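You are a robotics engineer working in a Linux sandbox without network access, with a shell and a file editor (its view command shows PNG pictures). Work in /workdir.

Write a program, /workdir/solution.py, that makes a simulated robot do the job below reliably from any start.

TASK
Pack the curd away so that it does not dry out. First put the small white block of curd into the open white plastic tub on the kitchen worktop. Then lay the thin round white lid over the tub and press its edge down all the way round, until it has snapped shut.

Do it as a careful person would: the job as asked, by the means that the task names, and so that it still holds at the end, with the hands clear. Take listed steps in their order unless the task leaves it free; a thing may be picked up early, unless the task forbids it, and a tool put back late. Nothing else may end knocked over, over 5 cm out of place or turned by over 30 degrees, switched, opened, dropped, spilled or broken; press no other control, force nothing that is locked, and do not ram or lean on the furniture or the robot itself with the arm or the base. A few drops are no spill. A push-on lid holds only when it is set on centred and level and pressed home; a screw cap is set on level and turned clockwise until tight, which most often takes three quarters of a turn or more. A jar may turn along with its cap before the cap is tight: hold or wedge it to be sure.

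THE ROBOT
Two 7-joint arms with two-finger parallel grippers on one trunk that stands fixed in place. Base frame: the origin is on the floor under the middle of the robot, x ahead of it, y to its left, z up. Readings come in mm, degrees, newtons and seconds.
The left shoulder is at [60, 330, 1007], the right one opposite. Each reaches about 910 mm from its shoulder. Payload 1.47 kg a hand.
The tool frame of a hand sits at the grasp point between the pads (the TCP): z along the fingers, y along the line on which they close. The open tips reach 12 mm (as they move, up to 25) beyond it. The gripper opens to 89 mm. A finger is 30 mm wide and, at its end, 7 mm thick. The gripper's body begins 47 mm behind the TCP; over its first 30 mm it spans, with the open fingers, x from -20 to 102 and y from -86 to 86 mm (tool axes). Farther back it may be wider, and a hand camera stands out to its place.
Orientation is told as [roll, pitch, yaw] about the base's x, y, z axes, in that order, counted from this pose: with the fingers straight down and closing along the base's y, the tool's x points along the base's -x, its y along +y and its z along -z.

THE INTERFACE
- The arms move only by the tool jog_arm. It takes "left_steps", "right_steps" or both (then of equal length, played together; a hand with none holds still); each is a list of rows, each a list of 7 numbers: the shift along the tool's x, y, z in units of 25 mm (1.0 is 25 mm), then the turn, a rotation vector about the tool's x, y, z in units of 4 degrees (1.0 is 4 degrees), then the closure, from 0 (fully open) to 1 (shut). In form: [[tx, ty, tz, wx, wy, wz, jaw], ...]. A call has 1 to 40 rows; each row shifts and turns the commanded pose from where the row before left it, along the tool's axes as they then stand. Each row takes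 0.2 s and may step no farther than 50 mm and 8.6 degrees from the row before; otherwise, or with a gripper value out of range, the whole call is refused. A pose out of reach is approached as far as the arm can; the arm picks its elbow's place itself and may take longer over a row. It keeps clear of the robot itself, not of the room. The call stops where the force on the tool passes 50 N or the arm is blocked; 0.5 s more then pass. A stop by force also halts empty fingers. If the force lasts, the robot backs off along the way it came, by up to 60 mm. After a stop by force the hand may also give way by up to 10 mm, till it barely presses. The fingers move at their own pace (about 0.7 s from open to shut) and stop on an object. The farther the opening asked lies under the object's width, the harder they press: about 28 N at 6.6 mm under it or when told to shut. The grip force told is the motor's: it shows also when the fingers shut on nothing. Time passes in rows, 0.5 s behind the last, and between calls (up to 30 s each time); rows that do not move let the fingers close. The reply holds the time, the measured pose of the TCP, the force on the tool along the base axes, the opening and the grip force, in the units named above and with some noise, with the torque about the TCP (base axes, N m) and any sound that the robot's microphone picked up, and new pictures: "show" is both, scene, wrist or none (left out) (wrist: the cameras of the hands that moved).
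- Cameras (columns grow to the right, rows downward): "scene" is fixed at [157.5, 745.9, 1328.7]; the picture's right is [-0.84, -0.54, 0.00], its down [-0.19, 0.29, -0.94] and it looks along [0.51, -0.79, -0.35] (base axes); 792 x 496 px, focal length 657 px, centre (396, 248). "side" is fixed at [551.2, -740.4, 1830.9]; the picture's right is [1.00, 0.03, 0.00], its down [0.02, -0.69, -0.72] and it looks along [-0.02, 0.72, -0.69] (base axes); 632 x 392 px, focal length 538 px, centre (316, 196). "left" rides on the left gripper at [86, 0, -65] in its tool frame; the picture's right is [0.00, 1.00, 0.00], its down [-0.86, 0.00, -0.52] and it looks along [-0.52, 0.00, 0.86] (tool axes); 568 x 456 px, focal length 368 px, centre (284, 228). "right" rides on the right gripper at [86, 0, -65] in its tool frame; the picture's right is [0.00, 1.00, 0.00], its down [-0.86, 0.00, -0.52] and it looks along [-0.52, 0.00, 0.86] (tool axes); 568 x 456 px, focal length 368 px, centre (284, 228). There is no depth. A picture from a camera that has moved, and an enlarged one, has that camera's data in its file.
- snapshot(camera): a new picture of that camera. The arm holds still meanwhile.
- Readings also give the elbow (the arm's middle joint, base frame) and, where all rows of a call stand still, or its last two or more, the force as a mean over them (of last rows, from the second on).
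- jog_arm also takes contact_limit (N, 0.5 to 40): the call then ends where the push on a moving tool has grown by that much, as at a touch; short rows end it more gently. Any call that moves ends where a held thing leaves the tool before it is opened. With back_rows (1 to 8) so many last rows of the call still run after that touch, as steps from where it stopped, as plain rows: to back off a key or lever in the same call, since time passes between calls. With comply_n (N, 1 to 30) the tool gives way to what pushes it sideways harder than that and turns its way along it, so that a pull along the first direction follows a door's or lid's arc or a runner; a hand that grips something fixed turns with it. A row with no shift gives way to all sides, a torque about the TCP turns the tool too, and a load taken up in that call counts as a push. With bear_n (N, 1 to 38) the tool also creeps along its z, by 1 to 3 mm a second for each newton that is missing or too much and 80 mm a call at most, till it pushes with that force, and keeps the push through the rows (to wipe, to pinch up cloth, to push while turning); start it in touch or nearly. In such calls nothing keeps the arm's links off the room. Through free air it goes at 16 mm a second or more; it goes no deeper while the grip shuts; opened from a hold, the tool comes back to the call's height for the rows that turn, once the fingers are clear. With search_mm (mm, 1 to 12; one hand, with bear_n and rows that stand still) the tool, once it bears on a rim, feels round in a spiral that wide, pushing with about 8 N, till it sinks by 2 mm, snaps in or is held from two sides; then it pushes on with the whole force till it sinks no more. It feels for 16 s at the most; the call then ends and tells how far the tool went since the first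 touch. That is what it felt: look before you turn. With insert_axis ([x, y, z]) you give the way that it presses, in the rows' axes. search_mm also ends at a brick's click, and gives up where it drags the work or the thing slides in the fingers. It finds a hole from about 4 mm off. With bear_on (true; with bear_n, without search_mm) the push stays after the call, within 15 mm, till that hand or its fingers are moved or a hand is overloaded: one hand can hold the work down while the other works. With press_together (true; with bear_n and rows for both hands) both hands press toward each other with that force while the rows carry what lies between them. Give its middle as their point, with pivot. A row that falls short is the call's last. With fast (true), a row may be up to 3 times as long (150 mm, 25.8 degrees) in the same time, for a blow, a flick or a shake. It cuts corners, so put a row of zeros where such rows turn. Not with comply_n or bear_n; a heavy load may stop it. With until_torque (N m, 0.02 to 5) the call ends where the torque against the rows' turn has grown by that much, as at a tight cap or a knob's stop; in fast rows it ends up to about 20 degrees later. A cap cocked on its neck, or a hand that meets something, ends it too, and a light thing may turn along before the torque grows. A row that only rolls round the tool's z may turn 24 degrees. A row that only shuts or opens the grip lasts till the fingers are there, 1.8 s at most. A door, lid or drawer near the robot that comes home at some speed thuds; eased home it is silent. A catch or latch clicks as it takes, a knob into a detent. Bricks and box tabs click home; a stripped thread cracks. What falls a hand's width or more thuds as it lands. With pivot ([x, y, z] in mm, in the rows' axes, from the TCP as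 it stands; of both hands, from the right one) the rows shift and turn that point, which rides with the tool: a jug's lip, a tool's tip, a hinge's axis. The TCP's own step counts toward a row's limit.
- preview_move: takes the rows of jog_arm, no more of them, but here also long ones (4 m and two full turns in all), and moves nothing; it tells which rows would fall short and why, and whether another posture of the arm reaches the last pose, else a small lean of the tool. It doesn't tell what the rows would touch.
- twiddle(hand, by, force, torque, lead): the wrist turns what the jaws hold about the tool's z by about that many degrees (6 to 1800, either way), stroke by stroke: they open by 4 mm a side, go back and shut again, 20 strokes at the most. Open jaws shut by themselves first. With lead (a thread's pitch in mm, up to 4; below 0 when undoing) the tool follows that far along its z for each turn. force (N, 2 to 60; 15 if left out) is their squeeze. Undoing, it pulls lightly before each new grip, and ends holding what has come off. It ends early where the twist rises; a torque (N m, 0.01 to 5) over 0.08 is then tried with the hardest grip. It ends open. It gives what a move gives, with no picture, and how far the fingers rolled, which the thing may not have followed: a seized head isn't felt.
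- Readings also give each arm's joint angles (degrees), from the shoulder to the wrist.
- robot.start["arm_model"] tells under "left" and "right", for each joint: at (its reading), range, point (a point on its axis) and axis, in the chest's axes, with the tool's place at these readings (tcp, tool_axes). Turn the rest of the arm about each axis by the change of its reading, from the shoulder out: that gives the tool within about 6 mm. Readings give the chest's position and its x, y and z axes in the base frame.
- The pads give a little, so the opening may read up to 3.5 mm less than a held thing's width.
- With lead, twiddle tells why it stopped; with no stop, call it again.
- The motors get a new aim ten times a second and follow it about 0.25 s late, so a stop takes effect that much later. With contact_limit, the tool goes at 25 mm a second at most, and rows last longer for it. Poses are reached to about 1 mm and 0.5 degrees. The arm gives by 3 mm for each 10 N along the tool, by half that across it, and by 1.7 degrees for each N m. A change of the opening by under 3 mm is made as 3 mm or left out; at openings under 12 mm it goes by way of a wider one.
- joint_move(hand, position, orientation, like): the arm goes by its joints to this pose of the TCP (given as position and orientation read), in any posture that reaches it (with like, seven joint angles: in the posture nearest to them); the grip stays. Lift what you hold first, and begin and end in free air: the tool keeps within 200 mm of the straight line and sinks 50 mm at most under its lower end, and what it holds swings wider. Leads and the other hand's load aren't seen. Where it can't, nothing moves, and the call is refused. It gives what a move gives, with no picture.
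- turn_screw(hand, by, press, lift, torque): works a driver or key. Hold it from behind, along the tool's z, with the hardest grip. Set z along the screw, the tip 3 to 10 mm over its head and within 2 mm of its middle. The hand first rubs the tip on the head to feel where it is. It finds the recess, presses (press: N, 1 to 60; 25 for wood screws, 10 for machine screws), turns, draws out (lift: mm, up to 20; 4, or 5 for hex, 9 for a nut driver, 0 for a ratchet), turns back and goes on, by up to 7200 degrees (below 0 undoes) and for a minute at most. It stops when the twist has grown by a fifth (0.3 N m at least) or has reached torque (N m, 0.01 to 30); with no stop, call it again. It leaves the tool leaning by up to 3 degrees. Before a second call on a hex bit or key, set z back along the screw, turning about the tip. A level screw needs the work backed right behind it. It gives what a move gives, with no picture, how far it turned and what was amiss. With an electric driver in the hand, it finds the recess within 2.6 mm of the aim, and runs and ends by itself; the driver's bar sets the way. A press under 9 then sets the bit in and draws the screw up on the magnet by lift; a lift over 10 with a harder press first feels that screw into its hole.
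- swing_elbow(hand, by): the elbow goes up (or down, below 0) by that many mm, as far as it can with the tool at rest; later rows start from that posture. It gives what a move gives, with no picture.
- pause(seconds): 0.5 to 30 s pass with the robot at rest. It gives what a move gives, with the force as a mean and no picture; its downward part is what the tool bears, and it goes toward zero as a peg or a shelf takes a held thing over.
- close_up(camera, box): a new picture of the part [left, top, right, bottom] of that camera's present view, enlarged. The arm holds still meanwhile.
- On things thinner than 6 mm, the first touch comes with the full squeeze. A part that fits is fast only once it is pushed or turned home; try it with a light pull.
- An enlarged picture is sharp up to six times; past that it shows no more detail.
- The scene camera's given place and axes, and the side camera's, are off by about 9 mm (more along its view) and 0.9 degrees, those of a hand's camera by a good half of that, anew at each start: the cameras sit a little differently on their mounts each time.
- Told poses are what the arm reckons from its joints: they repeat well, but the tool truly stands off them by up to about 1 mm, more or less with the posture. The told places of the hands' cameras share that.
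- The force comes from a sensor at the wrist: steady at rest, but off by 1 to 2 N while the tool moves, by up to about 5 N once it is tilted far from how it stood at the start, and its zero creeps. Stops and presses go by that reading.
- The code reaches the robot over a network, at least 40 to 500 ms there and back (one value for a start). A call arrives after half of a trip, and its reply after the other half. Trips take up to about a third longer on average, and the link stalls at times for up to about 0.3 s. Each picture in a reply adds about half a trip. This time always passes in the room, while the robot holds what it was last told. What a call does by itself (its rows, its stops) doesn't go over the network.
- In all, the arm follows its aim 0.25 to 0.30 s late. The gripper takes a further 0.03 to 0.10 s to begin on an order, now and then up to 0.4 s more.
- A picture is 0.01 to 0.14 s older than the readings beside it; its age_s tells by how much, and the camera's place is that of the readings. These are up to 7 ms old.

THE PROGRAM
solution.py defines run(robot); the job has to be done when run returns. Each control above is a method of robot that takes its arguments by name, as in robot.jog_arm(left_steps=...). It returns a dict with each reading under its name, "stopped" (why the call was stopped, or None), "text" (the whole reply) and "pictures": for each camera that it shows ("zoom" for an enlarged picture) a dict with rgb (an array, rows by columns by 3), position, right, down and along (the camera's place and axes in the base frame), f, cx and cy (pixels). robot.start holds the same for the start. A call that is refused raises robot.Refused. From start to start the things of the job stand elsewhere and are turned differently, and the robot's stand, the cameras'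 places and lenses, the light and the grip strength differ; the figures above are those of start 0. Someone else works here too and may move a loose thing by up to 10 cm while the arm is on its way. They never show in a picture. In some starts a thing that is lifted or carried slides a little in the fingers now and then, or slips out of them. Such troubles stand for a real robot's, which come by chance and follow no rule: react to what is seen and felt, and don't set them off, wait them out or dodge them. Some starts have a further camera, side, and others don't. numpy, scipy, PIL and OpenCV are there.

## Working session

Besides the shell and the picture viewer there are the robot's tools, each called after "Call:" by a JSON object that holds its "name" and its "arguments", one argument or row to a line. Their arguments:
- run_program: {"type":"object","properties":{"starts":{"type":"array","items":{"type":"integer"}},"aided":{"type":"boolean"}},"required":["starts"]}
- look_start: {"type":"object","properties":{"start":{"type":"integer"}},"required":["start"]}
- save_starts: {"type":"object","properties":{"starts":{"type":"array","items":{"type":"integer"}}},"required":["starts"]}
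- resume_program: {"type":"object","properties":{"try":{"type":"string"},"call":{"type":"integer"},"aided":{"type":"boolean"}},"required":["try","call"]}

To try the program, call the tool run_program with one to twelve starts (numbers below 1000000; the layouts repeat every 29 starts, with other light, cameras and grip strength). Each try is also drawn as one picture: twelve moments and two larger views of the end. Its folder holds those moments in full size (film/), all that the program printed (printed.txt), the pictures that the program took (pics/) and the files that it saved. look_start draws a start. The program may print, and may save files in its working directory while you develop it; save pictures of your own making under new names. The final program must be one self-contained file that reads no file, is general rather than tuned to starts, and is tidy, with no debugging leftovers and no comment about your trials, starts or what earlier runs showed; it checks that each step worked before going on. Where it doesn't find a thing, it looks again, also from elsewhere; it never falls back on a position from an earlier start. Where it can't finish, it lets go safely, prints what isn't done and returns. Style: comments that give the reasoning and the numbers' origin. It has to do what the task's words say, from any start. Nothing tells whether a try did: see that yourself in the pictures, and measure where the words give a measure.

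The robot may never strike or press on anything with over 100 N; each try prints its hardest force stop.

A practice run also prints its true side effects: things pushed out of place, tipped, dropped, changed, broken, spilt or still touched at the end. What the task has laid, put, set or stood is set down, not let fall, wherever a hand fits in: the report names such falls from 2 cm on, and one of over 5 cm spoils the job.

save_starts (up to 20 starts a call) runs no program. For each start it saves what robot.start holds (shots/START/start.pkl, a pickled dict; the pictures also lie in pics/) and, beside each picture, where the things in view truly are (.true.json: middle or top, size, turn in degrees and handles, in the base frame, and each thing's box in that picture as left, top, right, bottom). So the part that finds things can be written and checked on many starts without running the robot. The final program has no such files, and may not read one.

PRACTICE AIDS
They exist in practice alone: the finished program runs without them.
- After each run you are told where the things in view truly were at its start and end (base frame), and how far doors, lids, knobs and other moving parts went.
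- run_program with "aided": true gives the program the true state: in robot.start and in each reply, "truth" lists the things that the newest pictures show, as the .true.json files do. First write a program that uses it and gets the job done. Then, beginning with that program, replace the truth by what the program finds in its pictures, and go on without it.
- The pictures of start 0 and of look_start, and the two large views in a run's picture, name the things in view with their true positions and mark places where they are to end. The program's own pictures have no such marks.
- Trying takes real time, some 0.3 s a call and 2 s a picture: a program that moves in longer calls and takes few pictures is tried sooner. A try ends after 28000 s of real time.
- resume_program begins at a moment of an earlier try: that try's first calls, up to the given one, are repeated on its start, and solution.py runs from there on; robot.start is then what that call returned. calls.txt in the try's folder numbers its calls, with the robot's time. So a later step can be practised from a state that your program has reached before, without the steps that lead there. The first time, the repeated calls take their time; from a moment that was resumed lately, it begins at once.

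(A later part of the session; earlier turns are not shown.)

```bash
cd /workdir/dev; wc -l p*.py dbg.py; cat p1_base.py p2_robot.py
```

```text
  262 p1_base.py
  181 p2_robot.py
  120 p3_vision.py
  158 p4_find.py
  536 p5_job.py
   31 dbg.py
 1288 total
"""Put the curd into the tub, lay the lid on and press it shut.

Plan
  1. Look down on the worktop, find the furniture, tub, lid and curd, and correct the mounts
     of the two hand cameras from several views of a circle of known size.
  2. Take the curd gently by its top and lower it as far into the tub as the hand fits.
  3. The lid is wider than the jaws: draw it over the worktop's edge, pinch it by its faces,
     hook its far edge over the tub's rim and draw the fingers out.
  4. Press across the lid until it snaps, then press its edge down all the way round.
Each step is checked by camera or touch and repeated from a fresh look if it failed.

Units are mm, degrees and newtons, in the base frame unless the tool frame is named.
"""
import itertools

import cv2
import numpy as np
from scipy.optimize import least_squares
from scipy.spatial.transform import Rotation

# Measured sizes of the things.
TOP = 830.0                       # height of the worktop
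RIM = TOP + 122.0                 # height of the tub's rim
TUB_FLOOR = TOP + 4.0
TUB_R, TUB_FOOT_R = 67.0, 59.0    # outer radius at the rim and at the foot
LID_R, LID_H = 71.0, 9.7
LID_SEATED = RIM + 5.0            # the lid's top when its skirt hangs round the rim
CURD_W, CURD_H = 53.5, 40.0       # a lumpy block, 55 by 52 in plan
CURD_R = 33.0                     # to its corners

OVERLAP = 24.0                    # the fingertips reach this far down the curd, just past its bulge
BITE = 10.0                       # how far they reach in over the lid's edge
DIP = 7.0                         # the lid's slope when its far edge lies on the rim and a finger is under the near one
OVERSHOOT = 5.0                   # it is laid this far beyond the middle, so that the far skirt drops outside the rim
CARRY = RIM + 35.0                # height of the underside of what is carried over the tub

OPEN = 89.0                       # widest opening of the jaws
CAMERA = np.array([86.0, 0.0, -65.0])              # a hand's camera in the tool frame
CAMERA_TILT = 31.2                                 # it looks this far from the tool's z, toward the fingers
WRIST = 270.0                                      # from the TCP back to the wrist
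STRETCHED = 22.0                                   # the elbow's reading when the arm is nearly straight
DOWN = np.diag([-1.0, 1.0, -1.0])                  # the tool's axes at orientation [0, 0, 0]
UP = np.array([0.0, 0.0, 1.0])
SIDE = {"left": 1, "right": -1}
OTHER = {"left": "right", "right": "left"}


class Failed(Exception):
    """A step could not be done; the message says why."""


class OutOfReach(Failed):
    """A camera cannot be brought to a place."""


# ---------------------------------------------------------------- geometry

def at(xy, z):
    return np.array([xy[0], xy[1], z], float)


def bearing(degrees):
    """Level unit vector(s) at this angle from the base's x."""
    a = np.radians(degrees)
    return np.stack([np.cos(a), np.sin(a), np.zeros_like(a)], -1)


def turn(vector):
    return Rotation.from_rotvec(vector, degrees=True).as_matrix()


def turn_between(a, b):
    """Rotation vector, in a's axes, that takes the axes a to the axes b."""
    return Rotation.from_matrix(a.T @ b).as_rotvec(degrees=True)


def distance(a, b):
    """Distance in plan."""
    return float(np.hypot(a[0] - b[0], a[1] - b[1]))


def downward(yaw, lean=0.0, sideways=0.0):
    """Fingers down and the camera on the side opposite to the bearing `yaw`.

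    `lean` swings the fingertips toward that bearing and keeps the closing line level;
    `sideways` swings them along the closing line.
    """
    return turn(UP * yaw) @ turn([sideways, 0, 0]) @ turn([0, -lean, 0]) @ DOWN


def level(heading, dip=0.0):
    """Fingers pointing along `heading`, `dip` below level, one over the other; camera on the left."""
    z = bearing(heading) * np.cos(np.radians(dip)) - UP * np.sin(np.radians(dip))
    x = bearing(heading + 90.0)
    return np.column_stack([x, np.cross(z, x), z])


def tip_reach(width):
    """How far the fingertips stand beyond the TCP. They swing on 55 mm links: 12 open, 25 nearly shut."""
    return np.sqrt(55.0 ** 2 - (width / 2 - 9.0) ** 2) - 30.0


def fingertip(axes, width):
    """From the TCP to the middle of the fingertips' lowest edge (a finger is 30 mm wide)."""
    return axes @ [-15.0 * np.clip(axes[2, 0] / 0.05, -1, 1), 0.0, tip_reach(width)]


def hand_balls(width):
    """The hand as balls (x, y, z, radius) in the tool frame, measured from pictures of it."""
    tip, half = tip_reach(width), width / 2
    knuckle = np.array([48.0 + 0.37 * width, -46.0 - 0.0021 * width ** 2])
    root = np.array([half + 10, tip - 45])
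    balls = []
    for s in (-1, 1):
        for x in (-11, 0, 11):
            balls += [(x, s * (half + 4), tip - 4, 4), (x, s * (half + 6), tip - 16, 6),
                      (x, s * (half + 6), tip - 30, 6)]
        balls += [(0, s * y, z, 7) for y, z in np.linspace(root, knuckle, 6)]
        balls += [(0, s * y, z, 8) for y, z in np.linspace(knuckle, (50, -80), 3)]
        balls += [(x, s * y, -57, 10) for x in (-13, 13) for y in (0, 21, 42)]
        balls += [(0, s * 22, -82, 30), (0, s * 17, -118, 35)]
        balls += [(-45, s * 8, z, 14) for z in (-91, -111)]           # box opposite the camera
    balls += [(0, 0, -155, 40), (0, 0, -195, 42)]                     # flange and wrist
    balls += [(45, 0, -113, 7), (58, 0, -104, 7), (71, 0, -96, 7)]    # the camera's strut
    balls += [(92, 0, -74, 22), (100, 0, -84, 20)]                    # the camera
    return np.array(balls, float)


def placed(balls, position, axes):
    return np.column_stack([balls[:, :3] @ axes.T + position, balls[:, 3]])


class Arm:
    """Kinematics of one arm, from the model in robot.start."""

    def __init__(self, start, hand):
        model = start["arm_model"][hand]
        chest, origin = np.array(start["chest axes"]).T, np.array(start["chest position"])
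        self.zero = np.array(model["at"])
        self.low, self.high = np.array(model["range"]).T
        self.points = np.array(model["point"]) @ chest.T + origin
        self.axes = np.array(model["axis"]) @ chest.T
        self.axes /= np.linalg.norm(self.axes, axis=1)[:, None]
        self.tcp = chest @ model["tcp"] + origin
        self.tool = chest @ np.array(model["tool_axes"]).T

    def forward(self, joints):
        """The TCP, the tool's axes, and each joint's point and axis."""
        rotation, shift, points, axes = np.eye(3), np.zeros(3), [], []
        for step, point, axis in zip(turn(self.axes * (joints - self.zero)[:, None]),
                                     self.points, self.axes):
            points.append(rotation @ point + shift)
            axes.append(rotation @ axis)
            shift = shift + rotation @ (point - step @ point)
            rotation = rotation @ step
        return rotation @ self.tcp + shift, rotation @ self.tool, np.array(points), np.array(axes)

    def solve(self, position, axes, seed, relax=0):
        """Joint angles near `seed` for a pose, or None.

        For the first `relax` rounds the spare freedom lifts the elbow and keeps off the joints' ends.
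        """
        joints, low, high = np.array(seed, float), self.low + 6, self.high - 6
        for k in range(relax + 25):
            tcp, tool, points, joint_axes = self.forward(joints)
            error = np.r_[(position - tcp) / 300, np.radians(tool @ turn_between(tool, axes))]
            if k >= relax and np.abs(error).max() < 0.002:
                return joints
            jacobian = np.vstack([np.cross(joint_axes, tcp - points).T / 300, joint_axes.T])
            wish = np.zeros(7)
            if k < relax:
                wish[:3] = 0.3 * np.cross(joint_axes[:3], points[3] - points[:3])[:, 2] / 300
                wish += 0.02 * (np.maximum(low + 15 - joints, 0) - np.maximum(joints - high + 15, 0))
            for _ in range(2):    # a joint that would pass its end is left out on the second go
                inverse = jacobian.T @ np.linalg.inv(jacobian @ jacobian.T + 1e-3 * np.eye(6))
                step = np.degrees(inverse @ (error - jacobian @ wish) + wish)
                stuck = ((joints <= low) & (step < 0)) | ((joints >= high) & (step > 0))
                if not stuck.any():
                    break
                jacobian[:, stuck], wish[stuck] = 0, 0
            joints = np.clip(joints + step * min(1, 20 / (np.abs(step).max() + 1e-9)), low, high)
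        return None

    def postures(self, position, axes):
        """Elbow-up postures for a pose: the wrist unflipped for a downward hand, flipped for a level one."""
        reach = position - self.points[0]
        if np.linalg.norm(position - WRIST * axes[:, 2] - self.points[1]) > 800:    # far out of reach
            return []
        swing = np.degrees(np.arctan2(reach[1], reach[0])) * np.sign(self.axes[0, 2])
        flat = axes[2, 2] > -0.35
        found = []
        for twist, bend in [(-140, 70), (140, 70)] if flat else [(0, 70)]:
            seed = np.array([swing, 25, 0, 120 if flat else 95, twist, bend, 0], float)
            _, tool, _, joint_axes = self.forward(seed)
            roll = turn_between(tool, axes)[2] * np.sign(joint_axes[6] @ tool[:, 2])
            for last in [roll] if abs(roll) < 130 else [roll, -roll]:
                seed[6] = np.clip(last, -160, 160)
                joints = self.solve(position, axes, seed, relax=20)
                if joints is not None and joints[3] > STRETCHED + 6:
                    found.append(joints)
        return found

    def balls(self, joints):
        """Elbow, forearm and wrist as balls; the radii take in the motors' housings."""
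        _, _, points, axes = self.forward(joints)
        elbow, wrist = points[3], points[5]
        kink = wrist - axes[4] * ((wrist - elbow) @ axes[4]) * 0.75
        head = points[6] + axes[6] * ((wrist - points[6]) @ axes[6])
        return np.array([[*elbow, 75], [*wrist, 68], [*head, 55]]
                        + [[*p, 55] for p in np.linspace(kink, wrist, 5)[:-1]])


class Room:
    """What the hands must keep clear of. The robot stands square to the worktop.

    Three landmarks are found in the pictures: the worktop's front edge, the seam between its
    two slabs (the wire rack is fixed to the right one) and the side of the wooden crate (the
    stereo stands behind it). The furniture is measured from them.
    """

    def __init__(self, edge, crate, seam=None):
        self.edge, self.crate = edge, crate
        self.stereo = crate - 240                               # the stereo's right side
        self.end = -415.0 if seam is None else seam - 615       # the worktop's right end
        self.tub = None
        e, s, far = edge, self.stereo, 2000
        rack = far if seam is None else seam - 113
        self.worktop = np.array([[e - 1, far, -far, far, 0, TOP]], float)
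        self.furniture = np.array([
            [e + 262, far, s - 3, far, TOP, 1168],                      # stereo
            [e + 245, far, s + 12, far, 865, 965],                      # its cassette flaps
            [e + 235, far, s + 20, far, 995, 1045],                     # its knobs
            [e + 320, far, s, far, 1168, 1340],                         # what stands on it
            [e + 290, far, -far, rack, TOP, 1350],                      # wire rack
            [e + 250, far, -far, far, 1340, far],                       # wall cupboards
            [e - 17, e + 237, crate, far, TOP, 945],                    # crate
            [e - 17, e + 27, crate, crate + 40, TOP, 1002],             # its corner posts
            [e + 195, e + 237, crate, crate + 40, TOP, 1002],
            [e - 17, e + 237, crate + 380, crate + 420, TOP, 1002],
            [e - 40, far, -far, self.end - 30, 0, 1000],                # side table with baskets
            [-200, 135, -430, 430, 0, 742],                             # the robot's own stand
        ], float)

    def clearance(self, balls, tub=True, worktop=True):
        """Smallest gap between the balls and the room."""
        boxes = np.vstack([self.furniture, self.worktop]) if worktop else self.furniture
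        p, r = balls[:, None, :3], balls[:, 3]
        out = np.maximum(np.maximum(boxes[:, 0::2] - p, p - boxes[:, 1::2]), 0)
        gap = (np.linalg.norm(out, axis=2).min(1) - r).min()
        if tub and self.tub is not None:
            radial = np.maximum(np.hypot(*(balls[:, :2] - self.tub).T) - LID_R, 0)
            gap = min(gap, (np.hypot(radial, np.maximum(balls[:, 2] - LID_SEATED, 0)) - r).min())
        return float(gap)


def wall_gap(balls):
    """Smallest gap between the balls and the wall of the open tub, with its axis at x = y = 0."""
    heights = np.minimum(balls[:, 2], RIM)
    wall = np.interp(heights, [TOP, RIM], [TUB_FOOT_R, TUB_R]) - 1.5
    return float((np.hypot(np.hypot(*balls[:, :2].T) - wall, balls[:, 2] - heights) - balls[:, 3]).min())


# ---------------------------------------------------------------- moving

class Hands:
    """The robot's controls as moves to poses, with the latest readings."""

    def __init__(self, robot):
        self.robot = robot
        self.state = dict(robot.start)
        self.arms = {hand: Arm(robot.start, hand) for hand in SIDE}
        self.asked = {hand: OPEN for hand in SIDE}                # the opening last asked for
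        self.load = {hand: np.zeros((0, 4)) for hand in SIDE}     # what it holds, as balls in the tool frame
        self.mount = {hand: np.zeros(6) for hand in SIDE}         # correction of its camera
        self.room = Room(edge=500.0, crate=200.0)                 # on the safe side, until it is seen
        self.snapped = False

    def call(self, control, **arguments):
        reply = getattr(self.robot, control)(**arguments)
        self.state.update(reply)
        self.snapped |= any(line.startswith("heard") and "snap" in line
                            for line in reply["text"].splitlines())
        return reply

    def pose(self, hand):
        angles = self.state[hand + "_orientation"]
        return (np.array(self.state[hand + "_position"], float),
                Rotation.from_euler("xyz", angles, degrees=True).as_matrix() @ DOWN)

    def joints(self, hand):
        return np.array(self.state[hand + "_joint angles"], float)

    def width(self, hand):
        return self.state[hand + "_gripper_width"]

    def squeeze(self, hand):
        return self.state[hand + "_finger_force"]

    def holds(self, hand):
        """True while what the hand took is still between its fingers."""
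        return len(self.load[hand]) > 0 and self.squeeze(hand) > 1.0 and self.width(hand) > 5.0

    def shape(self, hand):
        balls = hand_balls(self.width(hand))
        return np.vstack([balls, self.load[hand]]) if self.holds(hand) else balls

    def closure(self, hand):
        return float(np.clip(1 - self.asked[hand] / OPEN, 0, 1))

    def grip(self, hand, width):
        if abs(width - self.asked[hand]) > 1:
            self.asked[hand] = width
            self.call("jog_arm", **{hand + "_steps": [[0.0] * 6 + [self.closure(hand)]] * 3})

    def line(self, hand, position, axes=None, step=25.0, **options):
        """Straight to a pose, `step` mm a row. True if the move was stopped on the way."""
        start, now = self.pose(hand)
        spin = np.zeros(3) if axes is None else turn_between(now, axes)
        count = int(np.clip(np.ceil(max(np.linalg.norm(position - start) / step,
                                        np.linalg.norm(spin) / 6.0)), 1, 39))
        rows = []
        for _ in range(count):
            shift = now.T @ (position - start) / count
            rows.append([*map(float, shift / 25), *map(float, spin / count / 4), self.closure(hand)])
            now = now @ turn(spin / count)
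        rows.append([0.0] * 6 + [self.closure(hand)])
        return bool(self.call("jog_arm", **{hand + "_steps": rows}, **options)["stopped"])

    def move(self, hand, position, axes=None, step=25.0, within=3.0):
        """A straight move through free air, which has to arrive."""
        for _ in range(3):
            if self.line(hand, position, axes, step):
                break
            if np.linalg.norm(self.pose(hand)[0] - position) < within:
                return
        raise Failed(f"the {hand} hand did not get where it was sent")

    def shift(self, hand, by, step=15.0, **options):
        return self.line(hand, self.pose(hand)[0] + by, step=step, **options)

    def gap(self, hand, joints, shape=None, **what):
        """Smallest gap between the room and the arm with its hand, in this posture."""
        arm = self.arms[hand]
        shape = self.shape(hand) if shape is None else shape
        return min(self.room.clearance(placed(shape, *arm.forward(joints)[:2]), **what),
                   self.room.clearance(arm.balls(joints)))

    def posture(self, hand, position, axes, margin=20.0, shape=None):
        """The posture with the highest elbow that keeps `margin` from the room, or None."""
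        arm = self.arms[hand]
        shape = self.shape(hand) if shape is None else shape
        if self.room.clearance(placed(shape, position, axes)) <= margin:
            return None
        free = [q for q in arm.postures(position, axes) if self.gap(hand, q, shape) > margin]
        return max(free, key=lambda q: arm.forward(q)[2][3, 2], default=None)

    def sweep(self, hand, joints, positions, shape=None, **what):
        """Smallest gap while the tool goes from this posture straight through the positions; -1 if it cannot."""
        arm = self.arms[hand]
        start, axes = arm.forward(joints)[:2]
        least = np.inf
        for end in positions:
            for position in np.linspace(start, end, int(np.linalg.norm(end - start) / 20) + 2)[1:]:
                joints = arm.solve(position, axes, joints)
                if joints is None or joints[3] < STRETCHED:
                    return -1.0
                least = min(least, self.gap(hand, joints, shape, **what))
            start = end
        return least

    def transfer(self, hand, joints):
        """To a posture in free air, by the joints; by way of a higher or nearer place if need be."""
        arm = self.arms[hand]
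        if np.abs(joints - self.joints(hand)).max() < 1:
            return

        def detours(q):
            position, axes = arm.forward(q)[:2]
            for x, z in ((self.room.edge + 130, 1070), (self.room.edge - 60, 1130)):
                aside = arm.solve(np.array([min(position[0], x), position[1], max(position[2], z)]), axes, q)
                if aside is not None:
                    yield [aside]

        def free(a, b):
            least = min(20.0, self.gap(hand, a) - 2, self.gap(hand, b) - 2)
            return all(self.gap(hand, q) > least for q in np.linspace(a, b, 25))

        ways = itertools.product([[], *detours(self.joints(hand))], [[], *detours(joints)])
        for route in sorted((first + last + [joints] for first, last in ways), key=len):
            if not all(map(free, [self.joints(hand)] + route, route)):
                continue
            try:
                for q in route:
                    position, axes = arm.forward(q)[:2]
                    angles = Rotation.from_matrix(axes @ DOWN).as_euler("xyz", degrees=True)
                    if self.call("joint_move", hand=hand, position=position.tolist(),
                                 orientation=angles.tolist(), like=q.tolist())["stopped"]:
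                        raise Failed(f"the {hand} arm was stopped on its way")
                return
            except self.robot.Refused:
                continue
        raise Failed(f"no free way for the {hand} arm")

    def back_off(self, hand):
        """Into free air after a step went wrong: straight up out of the tub, elsewhere back along the fingers."""
        position, axes = self.pose(hand)
        if position[2] < RIM + 50 and position[0] > self.room.edge - 70:
            in_tub = self.room.tub is not None and distance(position, self.room.tub) < 45 and axes[2, 2] < -0.5
            self.shift(hand, (RIM + 85 - position[2]) * UP if in_tub else -70 * axes[:, 2])

    def park(self, hand):
        """Out of the other hand's way, beside the robot and short of the worktop."""
        position = np.array([400.0, 450.0 * SIDE[hand], 1190.0])
        if np.linalg.norm(self.pose(hand)[0] - position) > 20:
            self.transfer(hand, self.arms[hand].postures(position, downward(180, -20))[0])

    def picture(self, hand):
        return View(self.call("snapshot", camera=hand)["pictures"][hand], self.mount[hand], self.shape(hand))

    def azimuth(self, hand, point):
        reach = point[:2] - self.arms[hand].points[1, :2]
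        return float(np.degrees(np.arctan2(reach[1], reach[0])))

    def look(self, hand, point, height=280.0, swing=0.0, slant=0.0):
        """A picture of `point` from `height` above it.

        The camera leans back by `slant`, or as much more as the room and the reach demand;
        `swing` turns the hand about the line of sight.
        """
        shape = self.shape(hand) if self.holds(hand) else hand_balls(OPEN)
        for more, higher in itertools.product((0, 8, 16, 24, 32, 40), (0, 70)):
            for toward in (self.azimuth(hand, point), 0.0):
                tip = turn(-(slant + more) * bearing(toward + 90))
                axes = tip @ downward(180 + toward + swing, -CAMERA_TILT)
                joints = self.posture(hand, point + (height + higher) * tip @ UP - axes @ CAMERA, axes, 20.0, shape)
                if joints is not None:
                    self.transfer(hand, joints)
                    if not self.holds(hand):    # open fingers leave the middle of the picture free
                        self.grip(hand, OPEN)
                    return self.picture(hand)
        raise OutOfReach(f"the {hand} camera cannot be brought over {np.round(point[:2])}")
```

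```bash
cd /workdir/dev; cat p3_vision.py p4_find.py
```

```text
# ---------------------------------------------------------------- seeing

class View:
    """A picture with its camera; `mount` (a shift and a turn in the camera's axes) corrects the told place."""

    def __init__(self, picture, mount, hand):
        self.picture, self.hand = picture, hand    # `hand`: the balls of the hand and its load
        told = np.array([picture["right"], picture["down"], picture["along"]], float)
        self.position = picture["position"] + mount[:3] @ told
        self.axes = turn(mount[3:]).T @ told
        self.f, self.centre = picture["f"], np.array([picture["cx"], picture["cy"]])
        self._colours = None

    def remounted(self, mount):
        return View(self.picture, mount, self.hand)

    def colours(self):
        """The picture, smoothed, plus 12 to damp the grain in the dark; NaN where the fingers are."""
        if self._colours is None:
            image = cv2.GaussianBlur(self.picture["rgb"].astype(np.float32), (0, 0), 0.7) + 12
            fingers = np.zeros(image.shape[:2], np.uint8)
            sight = turn([0, -CAMERA_TILT, 0]) @ turn([0, 0, 90])
            for (x, y, z), r in zip((self.hand[:, :3] - CAMERA) @ sight, self.hand[:, 3]):
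                if z > 40:    # 6 mm are added for the error of the mount
                    u, v = self.centre + self.f * np.array([x, y]) / z
                    cv2.circle(fingers, (int(u), int(v)), int(self.f * (r + 6) / z), 1, -1)
            image[fingers > 0] = np.nan
            self._colours = image
        return self._colours

    def pixel(self, points):
        local = (points - self.position) @ self.axes.T
        return self.centre + self.f * local[..., :2] / np.maximum(local[..., 2:], 1.0)

    def on_plane(self, pixels, z):
        rays = np.concatenate([(pixels - self.centre) / self.f, np.ones_like(pixels[..., :1])], -1) @ self.axes
        return self.position + rays * ((z - self.position[2]) / rays[..., 2])[..., None]

    def sample(self, points):
        """The colours where a grid of points shows; NaN where it does not."""
        pixels = (self.pixel(points) - 0.5).astype(np.float32)
        return cv2.remap(self.colours(), pixels[..., 0], pixels[..., 1], cv2.INTER_LINEAR,
                         borderValue=(np.nan,) * 3)

    def plan(self, z, xs, ys):
        """The picture as a map of the plane at height z: rows along x, columns along y."""
        x, y = np.meshgrid(xs, ys, indexing="ij")
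        return self.sample(np.stack([x, y, np.full_like(x, z)], -1))


def brightness(colours):
    """On a log scale, so that differences do not depend on the light."""
    return np.log(colours.mean(-1))


class Ring:
    """A level circle fitted to the outline of the lid or of the tub's rim.

    `share` is the part of the round on which the outline was found, `scale` its size over the true
    size (more than 1: it is nearer to the camera than thought).
    """

    def __init__(self, view, centre, radius, z):
        self.view, self.centre, self.scale, self.share = view, np.array(centre[:2], float), 1.0, 0.0
        around = bearing(np.arange(0, 360, 3.0))
        for band in (7.0, 4.0, 2.5):
            heights = np.full(len(around), float(z))
            if radius == LID_R:    # where the lid's skirt faces the camera, its foot is the outline
                facing = around @ (view.position - at(self.centre, z)) > radius
                heights -= np.where(facing, LID_H, 1.0)
            offsets = np.arange(-band, band + 0.01, 0.25)
            points = at(self.centre, 0) + around[:, None] * (radius * self.scale + offsets)[:, None]
            points[..., 2] = heights[:, None]
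            slope = np.nan_to_num(np.gradient(brightness(view.sample(points)), 0.25, axis=1))
            slope = cv2.GaussianBlur(slope, (0, 0), 1.5, sigmaY=0.5)
            # White things end in a fall of brightness. The tub's rim may instead show as a
            # rise, 1 mm farther in, against its own shaded inside.
            strength = -slope if radius == LID_R else np.maximum(-slope, 0.6 * slope)
            best, rows = strength.argmax(1), np.arange(len(around))
            good = (strength[rows, best] > 0.015) & (best > 0) & (best < len(offsets) - 1)
            if good.sum() < 20:
                self.share = 0.0
                return
            self.pixels = view.pixel(points[rows, best])[good]
            self.radii = (radius - 1.0 * (slope[rows, best] > 0))[good]
            self.heights = heights[good]
            fit = least_squares(lambda g: self.misfit(view, g[:2], g[2]), [*self.centre, self.scale],
                                bounds=([-np.inf, -np.inf, 0.92], [np.inf, np.inf, 1.08]),
                                x_scale=[1, 1, 0.015], loss="cauchy", f_scale=1.0)
            self.centre, self.scale = fit.x[:2], fit.x[2]
            self.share = float((np.abs(fit.fun) < 1.2).sum() / len(around))

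    def misfit(self, view, centre, scale=1.0):
        return np.hypot(*(view.on_plane(self.pixels, self.heights)[:, :2] - centre).T) - self.radii * scale


def find_ring(view, radius, z, near, within, beyond=0.0):
    """The best circle of this radius at height z whose centre is `beyond` to `within` mm from `near`."""
    cell, half = 2.0, within + radius + 10
    xs, ys = (np.arange(c - half, c + half, cell) for c in near[:2])
    image = brightness(view.plan(z - (LID_H / 2 if radius == LID_R else 0), xs, ys))
    gx, gy = (np.nan_to_num(g) for g in np.gradient(image))
    # Every edge votes with its direction, doubled so that its sign does not matter; faint edges vote less.
    slope = gx + 1j * gy
    votes = slope ** 2 / (np.abs(slope) ** 2 + 0.02 ** 2)
    span = np.arange(-int(radius / cell) - 3, int(radius / cell) + 4) * cell
    spoke = span[:, None] + 1j * span[None, :]
    kernel = np.exp(-((np.abs(spoke) - radius) / 2.5) ** 2) * np.exp(2j * np.angle(spoke))
    score = sum(cv2.filter2D(part(votes).astype(np.float32), -1, part(kernel).astype(np.float32),
                             borderType=cv2.BORDER_CONSTANT) for part in (np.real, np.imag))
    away = np.hypot(xs[:, None] - near[0], ys[None, :] - near[1])
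    score[(away > within) | (away < beyond)] = -np.inf
    rings = []
    for _ in range(3):
        i, j = np.unravel_index(score.argmax(), score.shape)
        rings.append(Ring(view, (xs[i], ys[j]), radius, z))
        score[max(i - 3, 0):i + 4, max(j - 3, 0):j + 4] = -np.inf
    return max(rings, key=lambda ring: ring.share)


def fit_mount(rings):
    """The camera's mount that makes several views of one circle agree, and the worst view's misfit."""
    def misfits(guess):
        return [ring.misfit(ring.view.remounted(guess[:6]), guess[6:]) for ring in rings]

    def residuals(guess):
        # A view is good to about 0.5 mm, however many points it has; the mount is told to 5 to 8 mm and 0.5 degrees.
        views = [np.arcsinh(m / 1.5) * 1.5 / (0.5 * np.sqrt(len(m) / 2)) for m in misfits(guess)]
        return np.concatenate(views + [guess[:3] / [5.0, 5.0, 8.0], guess[3:6] / 0.5])

    best = least_squares(residuals, np.r_[np.zeros(6), rings[0].centre]).x
    return best[:6], max(np.median(np.abs(m)) for m in misfits(best))


def tint(colours):
    """Red against green and blue against green, on a log scale: the same in light and shade."""
    logs = np.log(colours)
    return logs[..., [0, 2]] - logs[..., [1]]


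def find_edge(view, near, within, ys):
    """The x of the worktop's front edge, where its grey gives way to the floor, or None."""
    xs = np.arange(near - within, near + within + 20, 0.5)
    colours = view.plan(TOP, xs, ys)
    if np.isfinite(colours[-30:, :, 0]).mean() < 0.2:
        return None
    grey = np.nanmedian(tint(colours[-30:]), axis=(0, 1))
    seen = np.isfinite(colours[..., 0])
    like = np.linalg.norm(np.nan_to_num(tint(colours)) - grey, axis=-1) < 0.11
    votes = ((like & seen).sum(1) - 0.5 * seen.sum(1)) / len(ys)
    # The edge is the cut that leaves the most grey behind it and the least before it.
    cut = np.cumsum(votes).argmin()
    if not 8 < cut < len(xs) - 30 or votes[cut - 8:cut].mean() > -0.1:
        return None
    return float(xs[cut])


def find_crate(view, edge):
    """The y of the crate's side, the first orange wood left of the worktop's middle, or of the view's end."""
    ys = np.arange(100.0, 700.0, 2.0)
    colours = view.plan(TOP, np.arange(edge + 50, edge + 200, 2.0), ys)
    shades = tint(colours)
    grey = np.nanmedian(shades[:, ys < 220], axis=(0, 1))
    wood = (shades - grey) @ [1, -1] > 0.18
    blocked = wood.mean(0) + np.isnan(colours[..., 0]).mean(0) > 0.7
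    return float(ys[blocked.argmax()] if blocked.any() else ys[-1])


def find_seam(views, edge, crate):
    """The y of the groove that runs from the worktop's edge to the wall, or None."""
    xs, ys = np.arange(edge + 10, edge + 260, 4.0), np.arange(-200.0, crate - 30, 0.5)
    scores = []
    for view in views:
        image = brightness(view.plan(TOP, xs, ys))
        groove = np.nan_to_num(np.minimum(np.roll(image, 6, 1), np.roll(image, -6, 1)) - image)
        scores.append((cv2.dilate(groove, np.ones((1, 5), np.uint8)) > 0.04).mean(0))
    score = np.max(scores, 0)
    return float(ys[score.argmax()]) if score.max() > 0.35 else None


def silhouette(view, z, xs, ys, rounds):
    """Which cells of a plan at height z are covered by the hull of these (centre, radius, height) circles."""
    points = np.vstack([at(c, h) + r * bearing(np.arange(0, 360, 10.0)) for c, r, h in rounds])
    flat = view.on_plane(view.pixel(points), z)
    cells = np.column_stack([(flat[:, 1] - ys[0]) / (ys[1] - ys[0]), (flat[:, 0] - xs[0]) / (xs[1] - xs[0])])
    hull = cv2.convexHull(np.clip(cells, -1e4, 1e4).round().astype(np.int32))
    return cv2.fillConvexPoly(np.zeros((len(xs), len(ys)), np.uint8), hull, 1) > 0


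def fit_block(view, outline, z):
    """Centre, turn and misfit of the curd-sized block whose outline, seen on the plane z, is nearest to this one."""
    corners = np.array(list(itertools.product((-1, 1), repeat=3)), float)
    body = np.vstack([corners * [CURD_W / 2 - 4, CURD_W / 2 - 4, CURD_H / 2 - 7],
                      corners * [CURD_W / 2 - 11, CURD_W / 2 - 11, CURD_H / 2],
                      bearing(np.arange(0, 360, 90.0)) * CURD_W / 2])
    ways = bearing(np.arange(0, 360, 10.0))[:, :2]
    middle, fits = (outline.max(0) + outline.min(0)) / 2, []
    for yaw in range(0, 90, 3):
        shape = view.on_plane(view.pixel(at(middle, z) + body @ turn(UP * yaw).T), z)[:, :2]
        gap = (outline @ ways.T).max(0) - (shape @ ways.T).max(0)
        shift = 2 * gap @ ways / len(ways)
        rest = gap - ways @ shift
        fits.append((np.hypot(rest.std(), 0.5 * rest.mean()), yaw, middle + shift))
    misfit, yaw, centre = min(fits, key=lambda fit: fit[0])
    return centre, float(yaw), float(misfit)


def trace_outline(view, centre, z):
    """The closed line round `centre` along which the brightness falls most sharply, shaded flanks included."""
    ways, radii = bearing(np.arange(0, 360, 5.0)), np.arange(18.0, 52.0, 0.5)
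    points = at(centre, z) + ways[:, None] * radii[:, None]
    fall = np.nan_to_num(-np.gradient(brightness(view.sample(points)), axis=1))
    gain = np.sqrt(np.maximum(fall - cv2.blur(fall, (17, 1)), 0))    # sharp steps count, slopes do not
    cost = 0.015 * np.abs(radii[:, None] - radii) ** 1.5
    total, links = np.zeros(len(radii)), []
    for row in np.tile(gain, (3, 1)):    # three times round, so that the middle lap closes on itself
        links.append((total - cost).argmax(1))
        total = (total - cost).max(1) + row
    path = [total.argmax()]
    for link in links[:0:-1]:
        path.append(link[path[-1]])
    return points[np.arange(len(ways)), path[::-1][len(ways):2 * len(ways)], :2]


def find_curd(view, room, lid):
    """Centre, turn and misfit of the best curd-like bright patch on the worktop, or None."""
    z, cell = TOP + CURD_H / 2, 1.5
    xs, ys = np.arange(room.edge - 30, room.edge + 460, cell), np.arange(-450.0, room.crate + 15, cell)
    colours = view.plan(z, xs, ys)
    image = brightness(colours)
    x, y = np.meshgrid(xs, ys, indexing="ij")
    free = np.isfinite(image) & ((x < room.edge + 285) | (y < room.stereo + 15))
    if room.tub is not None:
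        free &= ~silhouette(view, z, xs, ys, [(room.tub, TUB_FOOT_R + 5, TOP), (room.tub, TUB_R + 5, RIM)])
    if lid is not None:
        free &= ~silhouette(view, z, xs, ys, [(lid, LID_R + 5, TOP), (lid, LID_R + 5, TOP + LID_H)])
    bare = free & (x > room.edge + 10)
    if bare.sum() < 3000:
        return None
    # The worktop's own brightness: a median over three times the curd's width.
    filled = np.where(bare, image, np.median(image[bare]))
    ground = cv2.medianBlur(np.clip(filled * 40, 0, 255).astype(np.uint8), 107) / 40.0
    pale = np.linalg.norm(np.nan_to_num(tint(colours)) - np.median(tint(colours[bare]), 0), axis=-1) < 0.2
    disc = cv2.getStructuringElement(cv2.MORPH_ELLIPSE, (5, 5))
    found = []
    for step in (0.1, 0.2, 0.3):
        mask = (free & pale & (np.nan_to_num(image) > ground + step)).astype(np.uint8)
        mask = cv2.morphologyEx(cv2.morphologyEx(mask, cv2.MORPH_OPEN, disc), cv2.MORPH_CLOSE, disc)
        count, labels, stats, _ = cv2.connectedComponentsWithStats(mask)
        for k in range(1, count):
            patch = labels == k
            # The curd is at least a third brighter than the grey worktop, and 50 mm across.
            if 1100 < stats[k, 4] * cell ** 2 < 5500 and np.nanpercentile((image - ground)[patch], 80) > 0.3:
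                centre = fit_block(view, np.column_stack([x[patch], y[patch]]), z)[0]
                found.append(fit_block(view, trace_outline(view, centre, z), z))
    return min((fit for fit in found if fit[2] < 5.0), key=lambda fit: fit[2], default=None)


def disc(view, centre, radius, z):
    """Brightness on a 1 mm grid over a level disc; NaN outside it."""
    span = np.arange(-radius, radius + 1.0)
    image = brightness(view.plan(z, centre[0] + span, centre[1] + span))
    return np.where(np.hypot(span[:, None], span) <= radius, image, np.nan)


def is_covered(view, centre):
    """True if an even surface lies at the height of the rim; an open tub is shaded inside."""
    low, high = np.nanpercentile(disc(view, centre, 55, RIM), [10, 90])
    return high - low < 0.2


def floor_relief(view, centre):
    """How uneven the middle of the tub's floor looks. Bare, it is smooth; the curd shows its outline."""
    image = disc(view, centre, 44, TUB_FLOOR + CURD_H / 2)
    fine, coarse = (cv2.GaussianBlur(image, (k, k), sigma) for k, sigma in ((5, 1.2), (13, 3.5)))
    return float(np.nanpercentile(np.abs(fine - coarse), 93))
```

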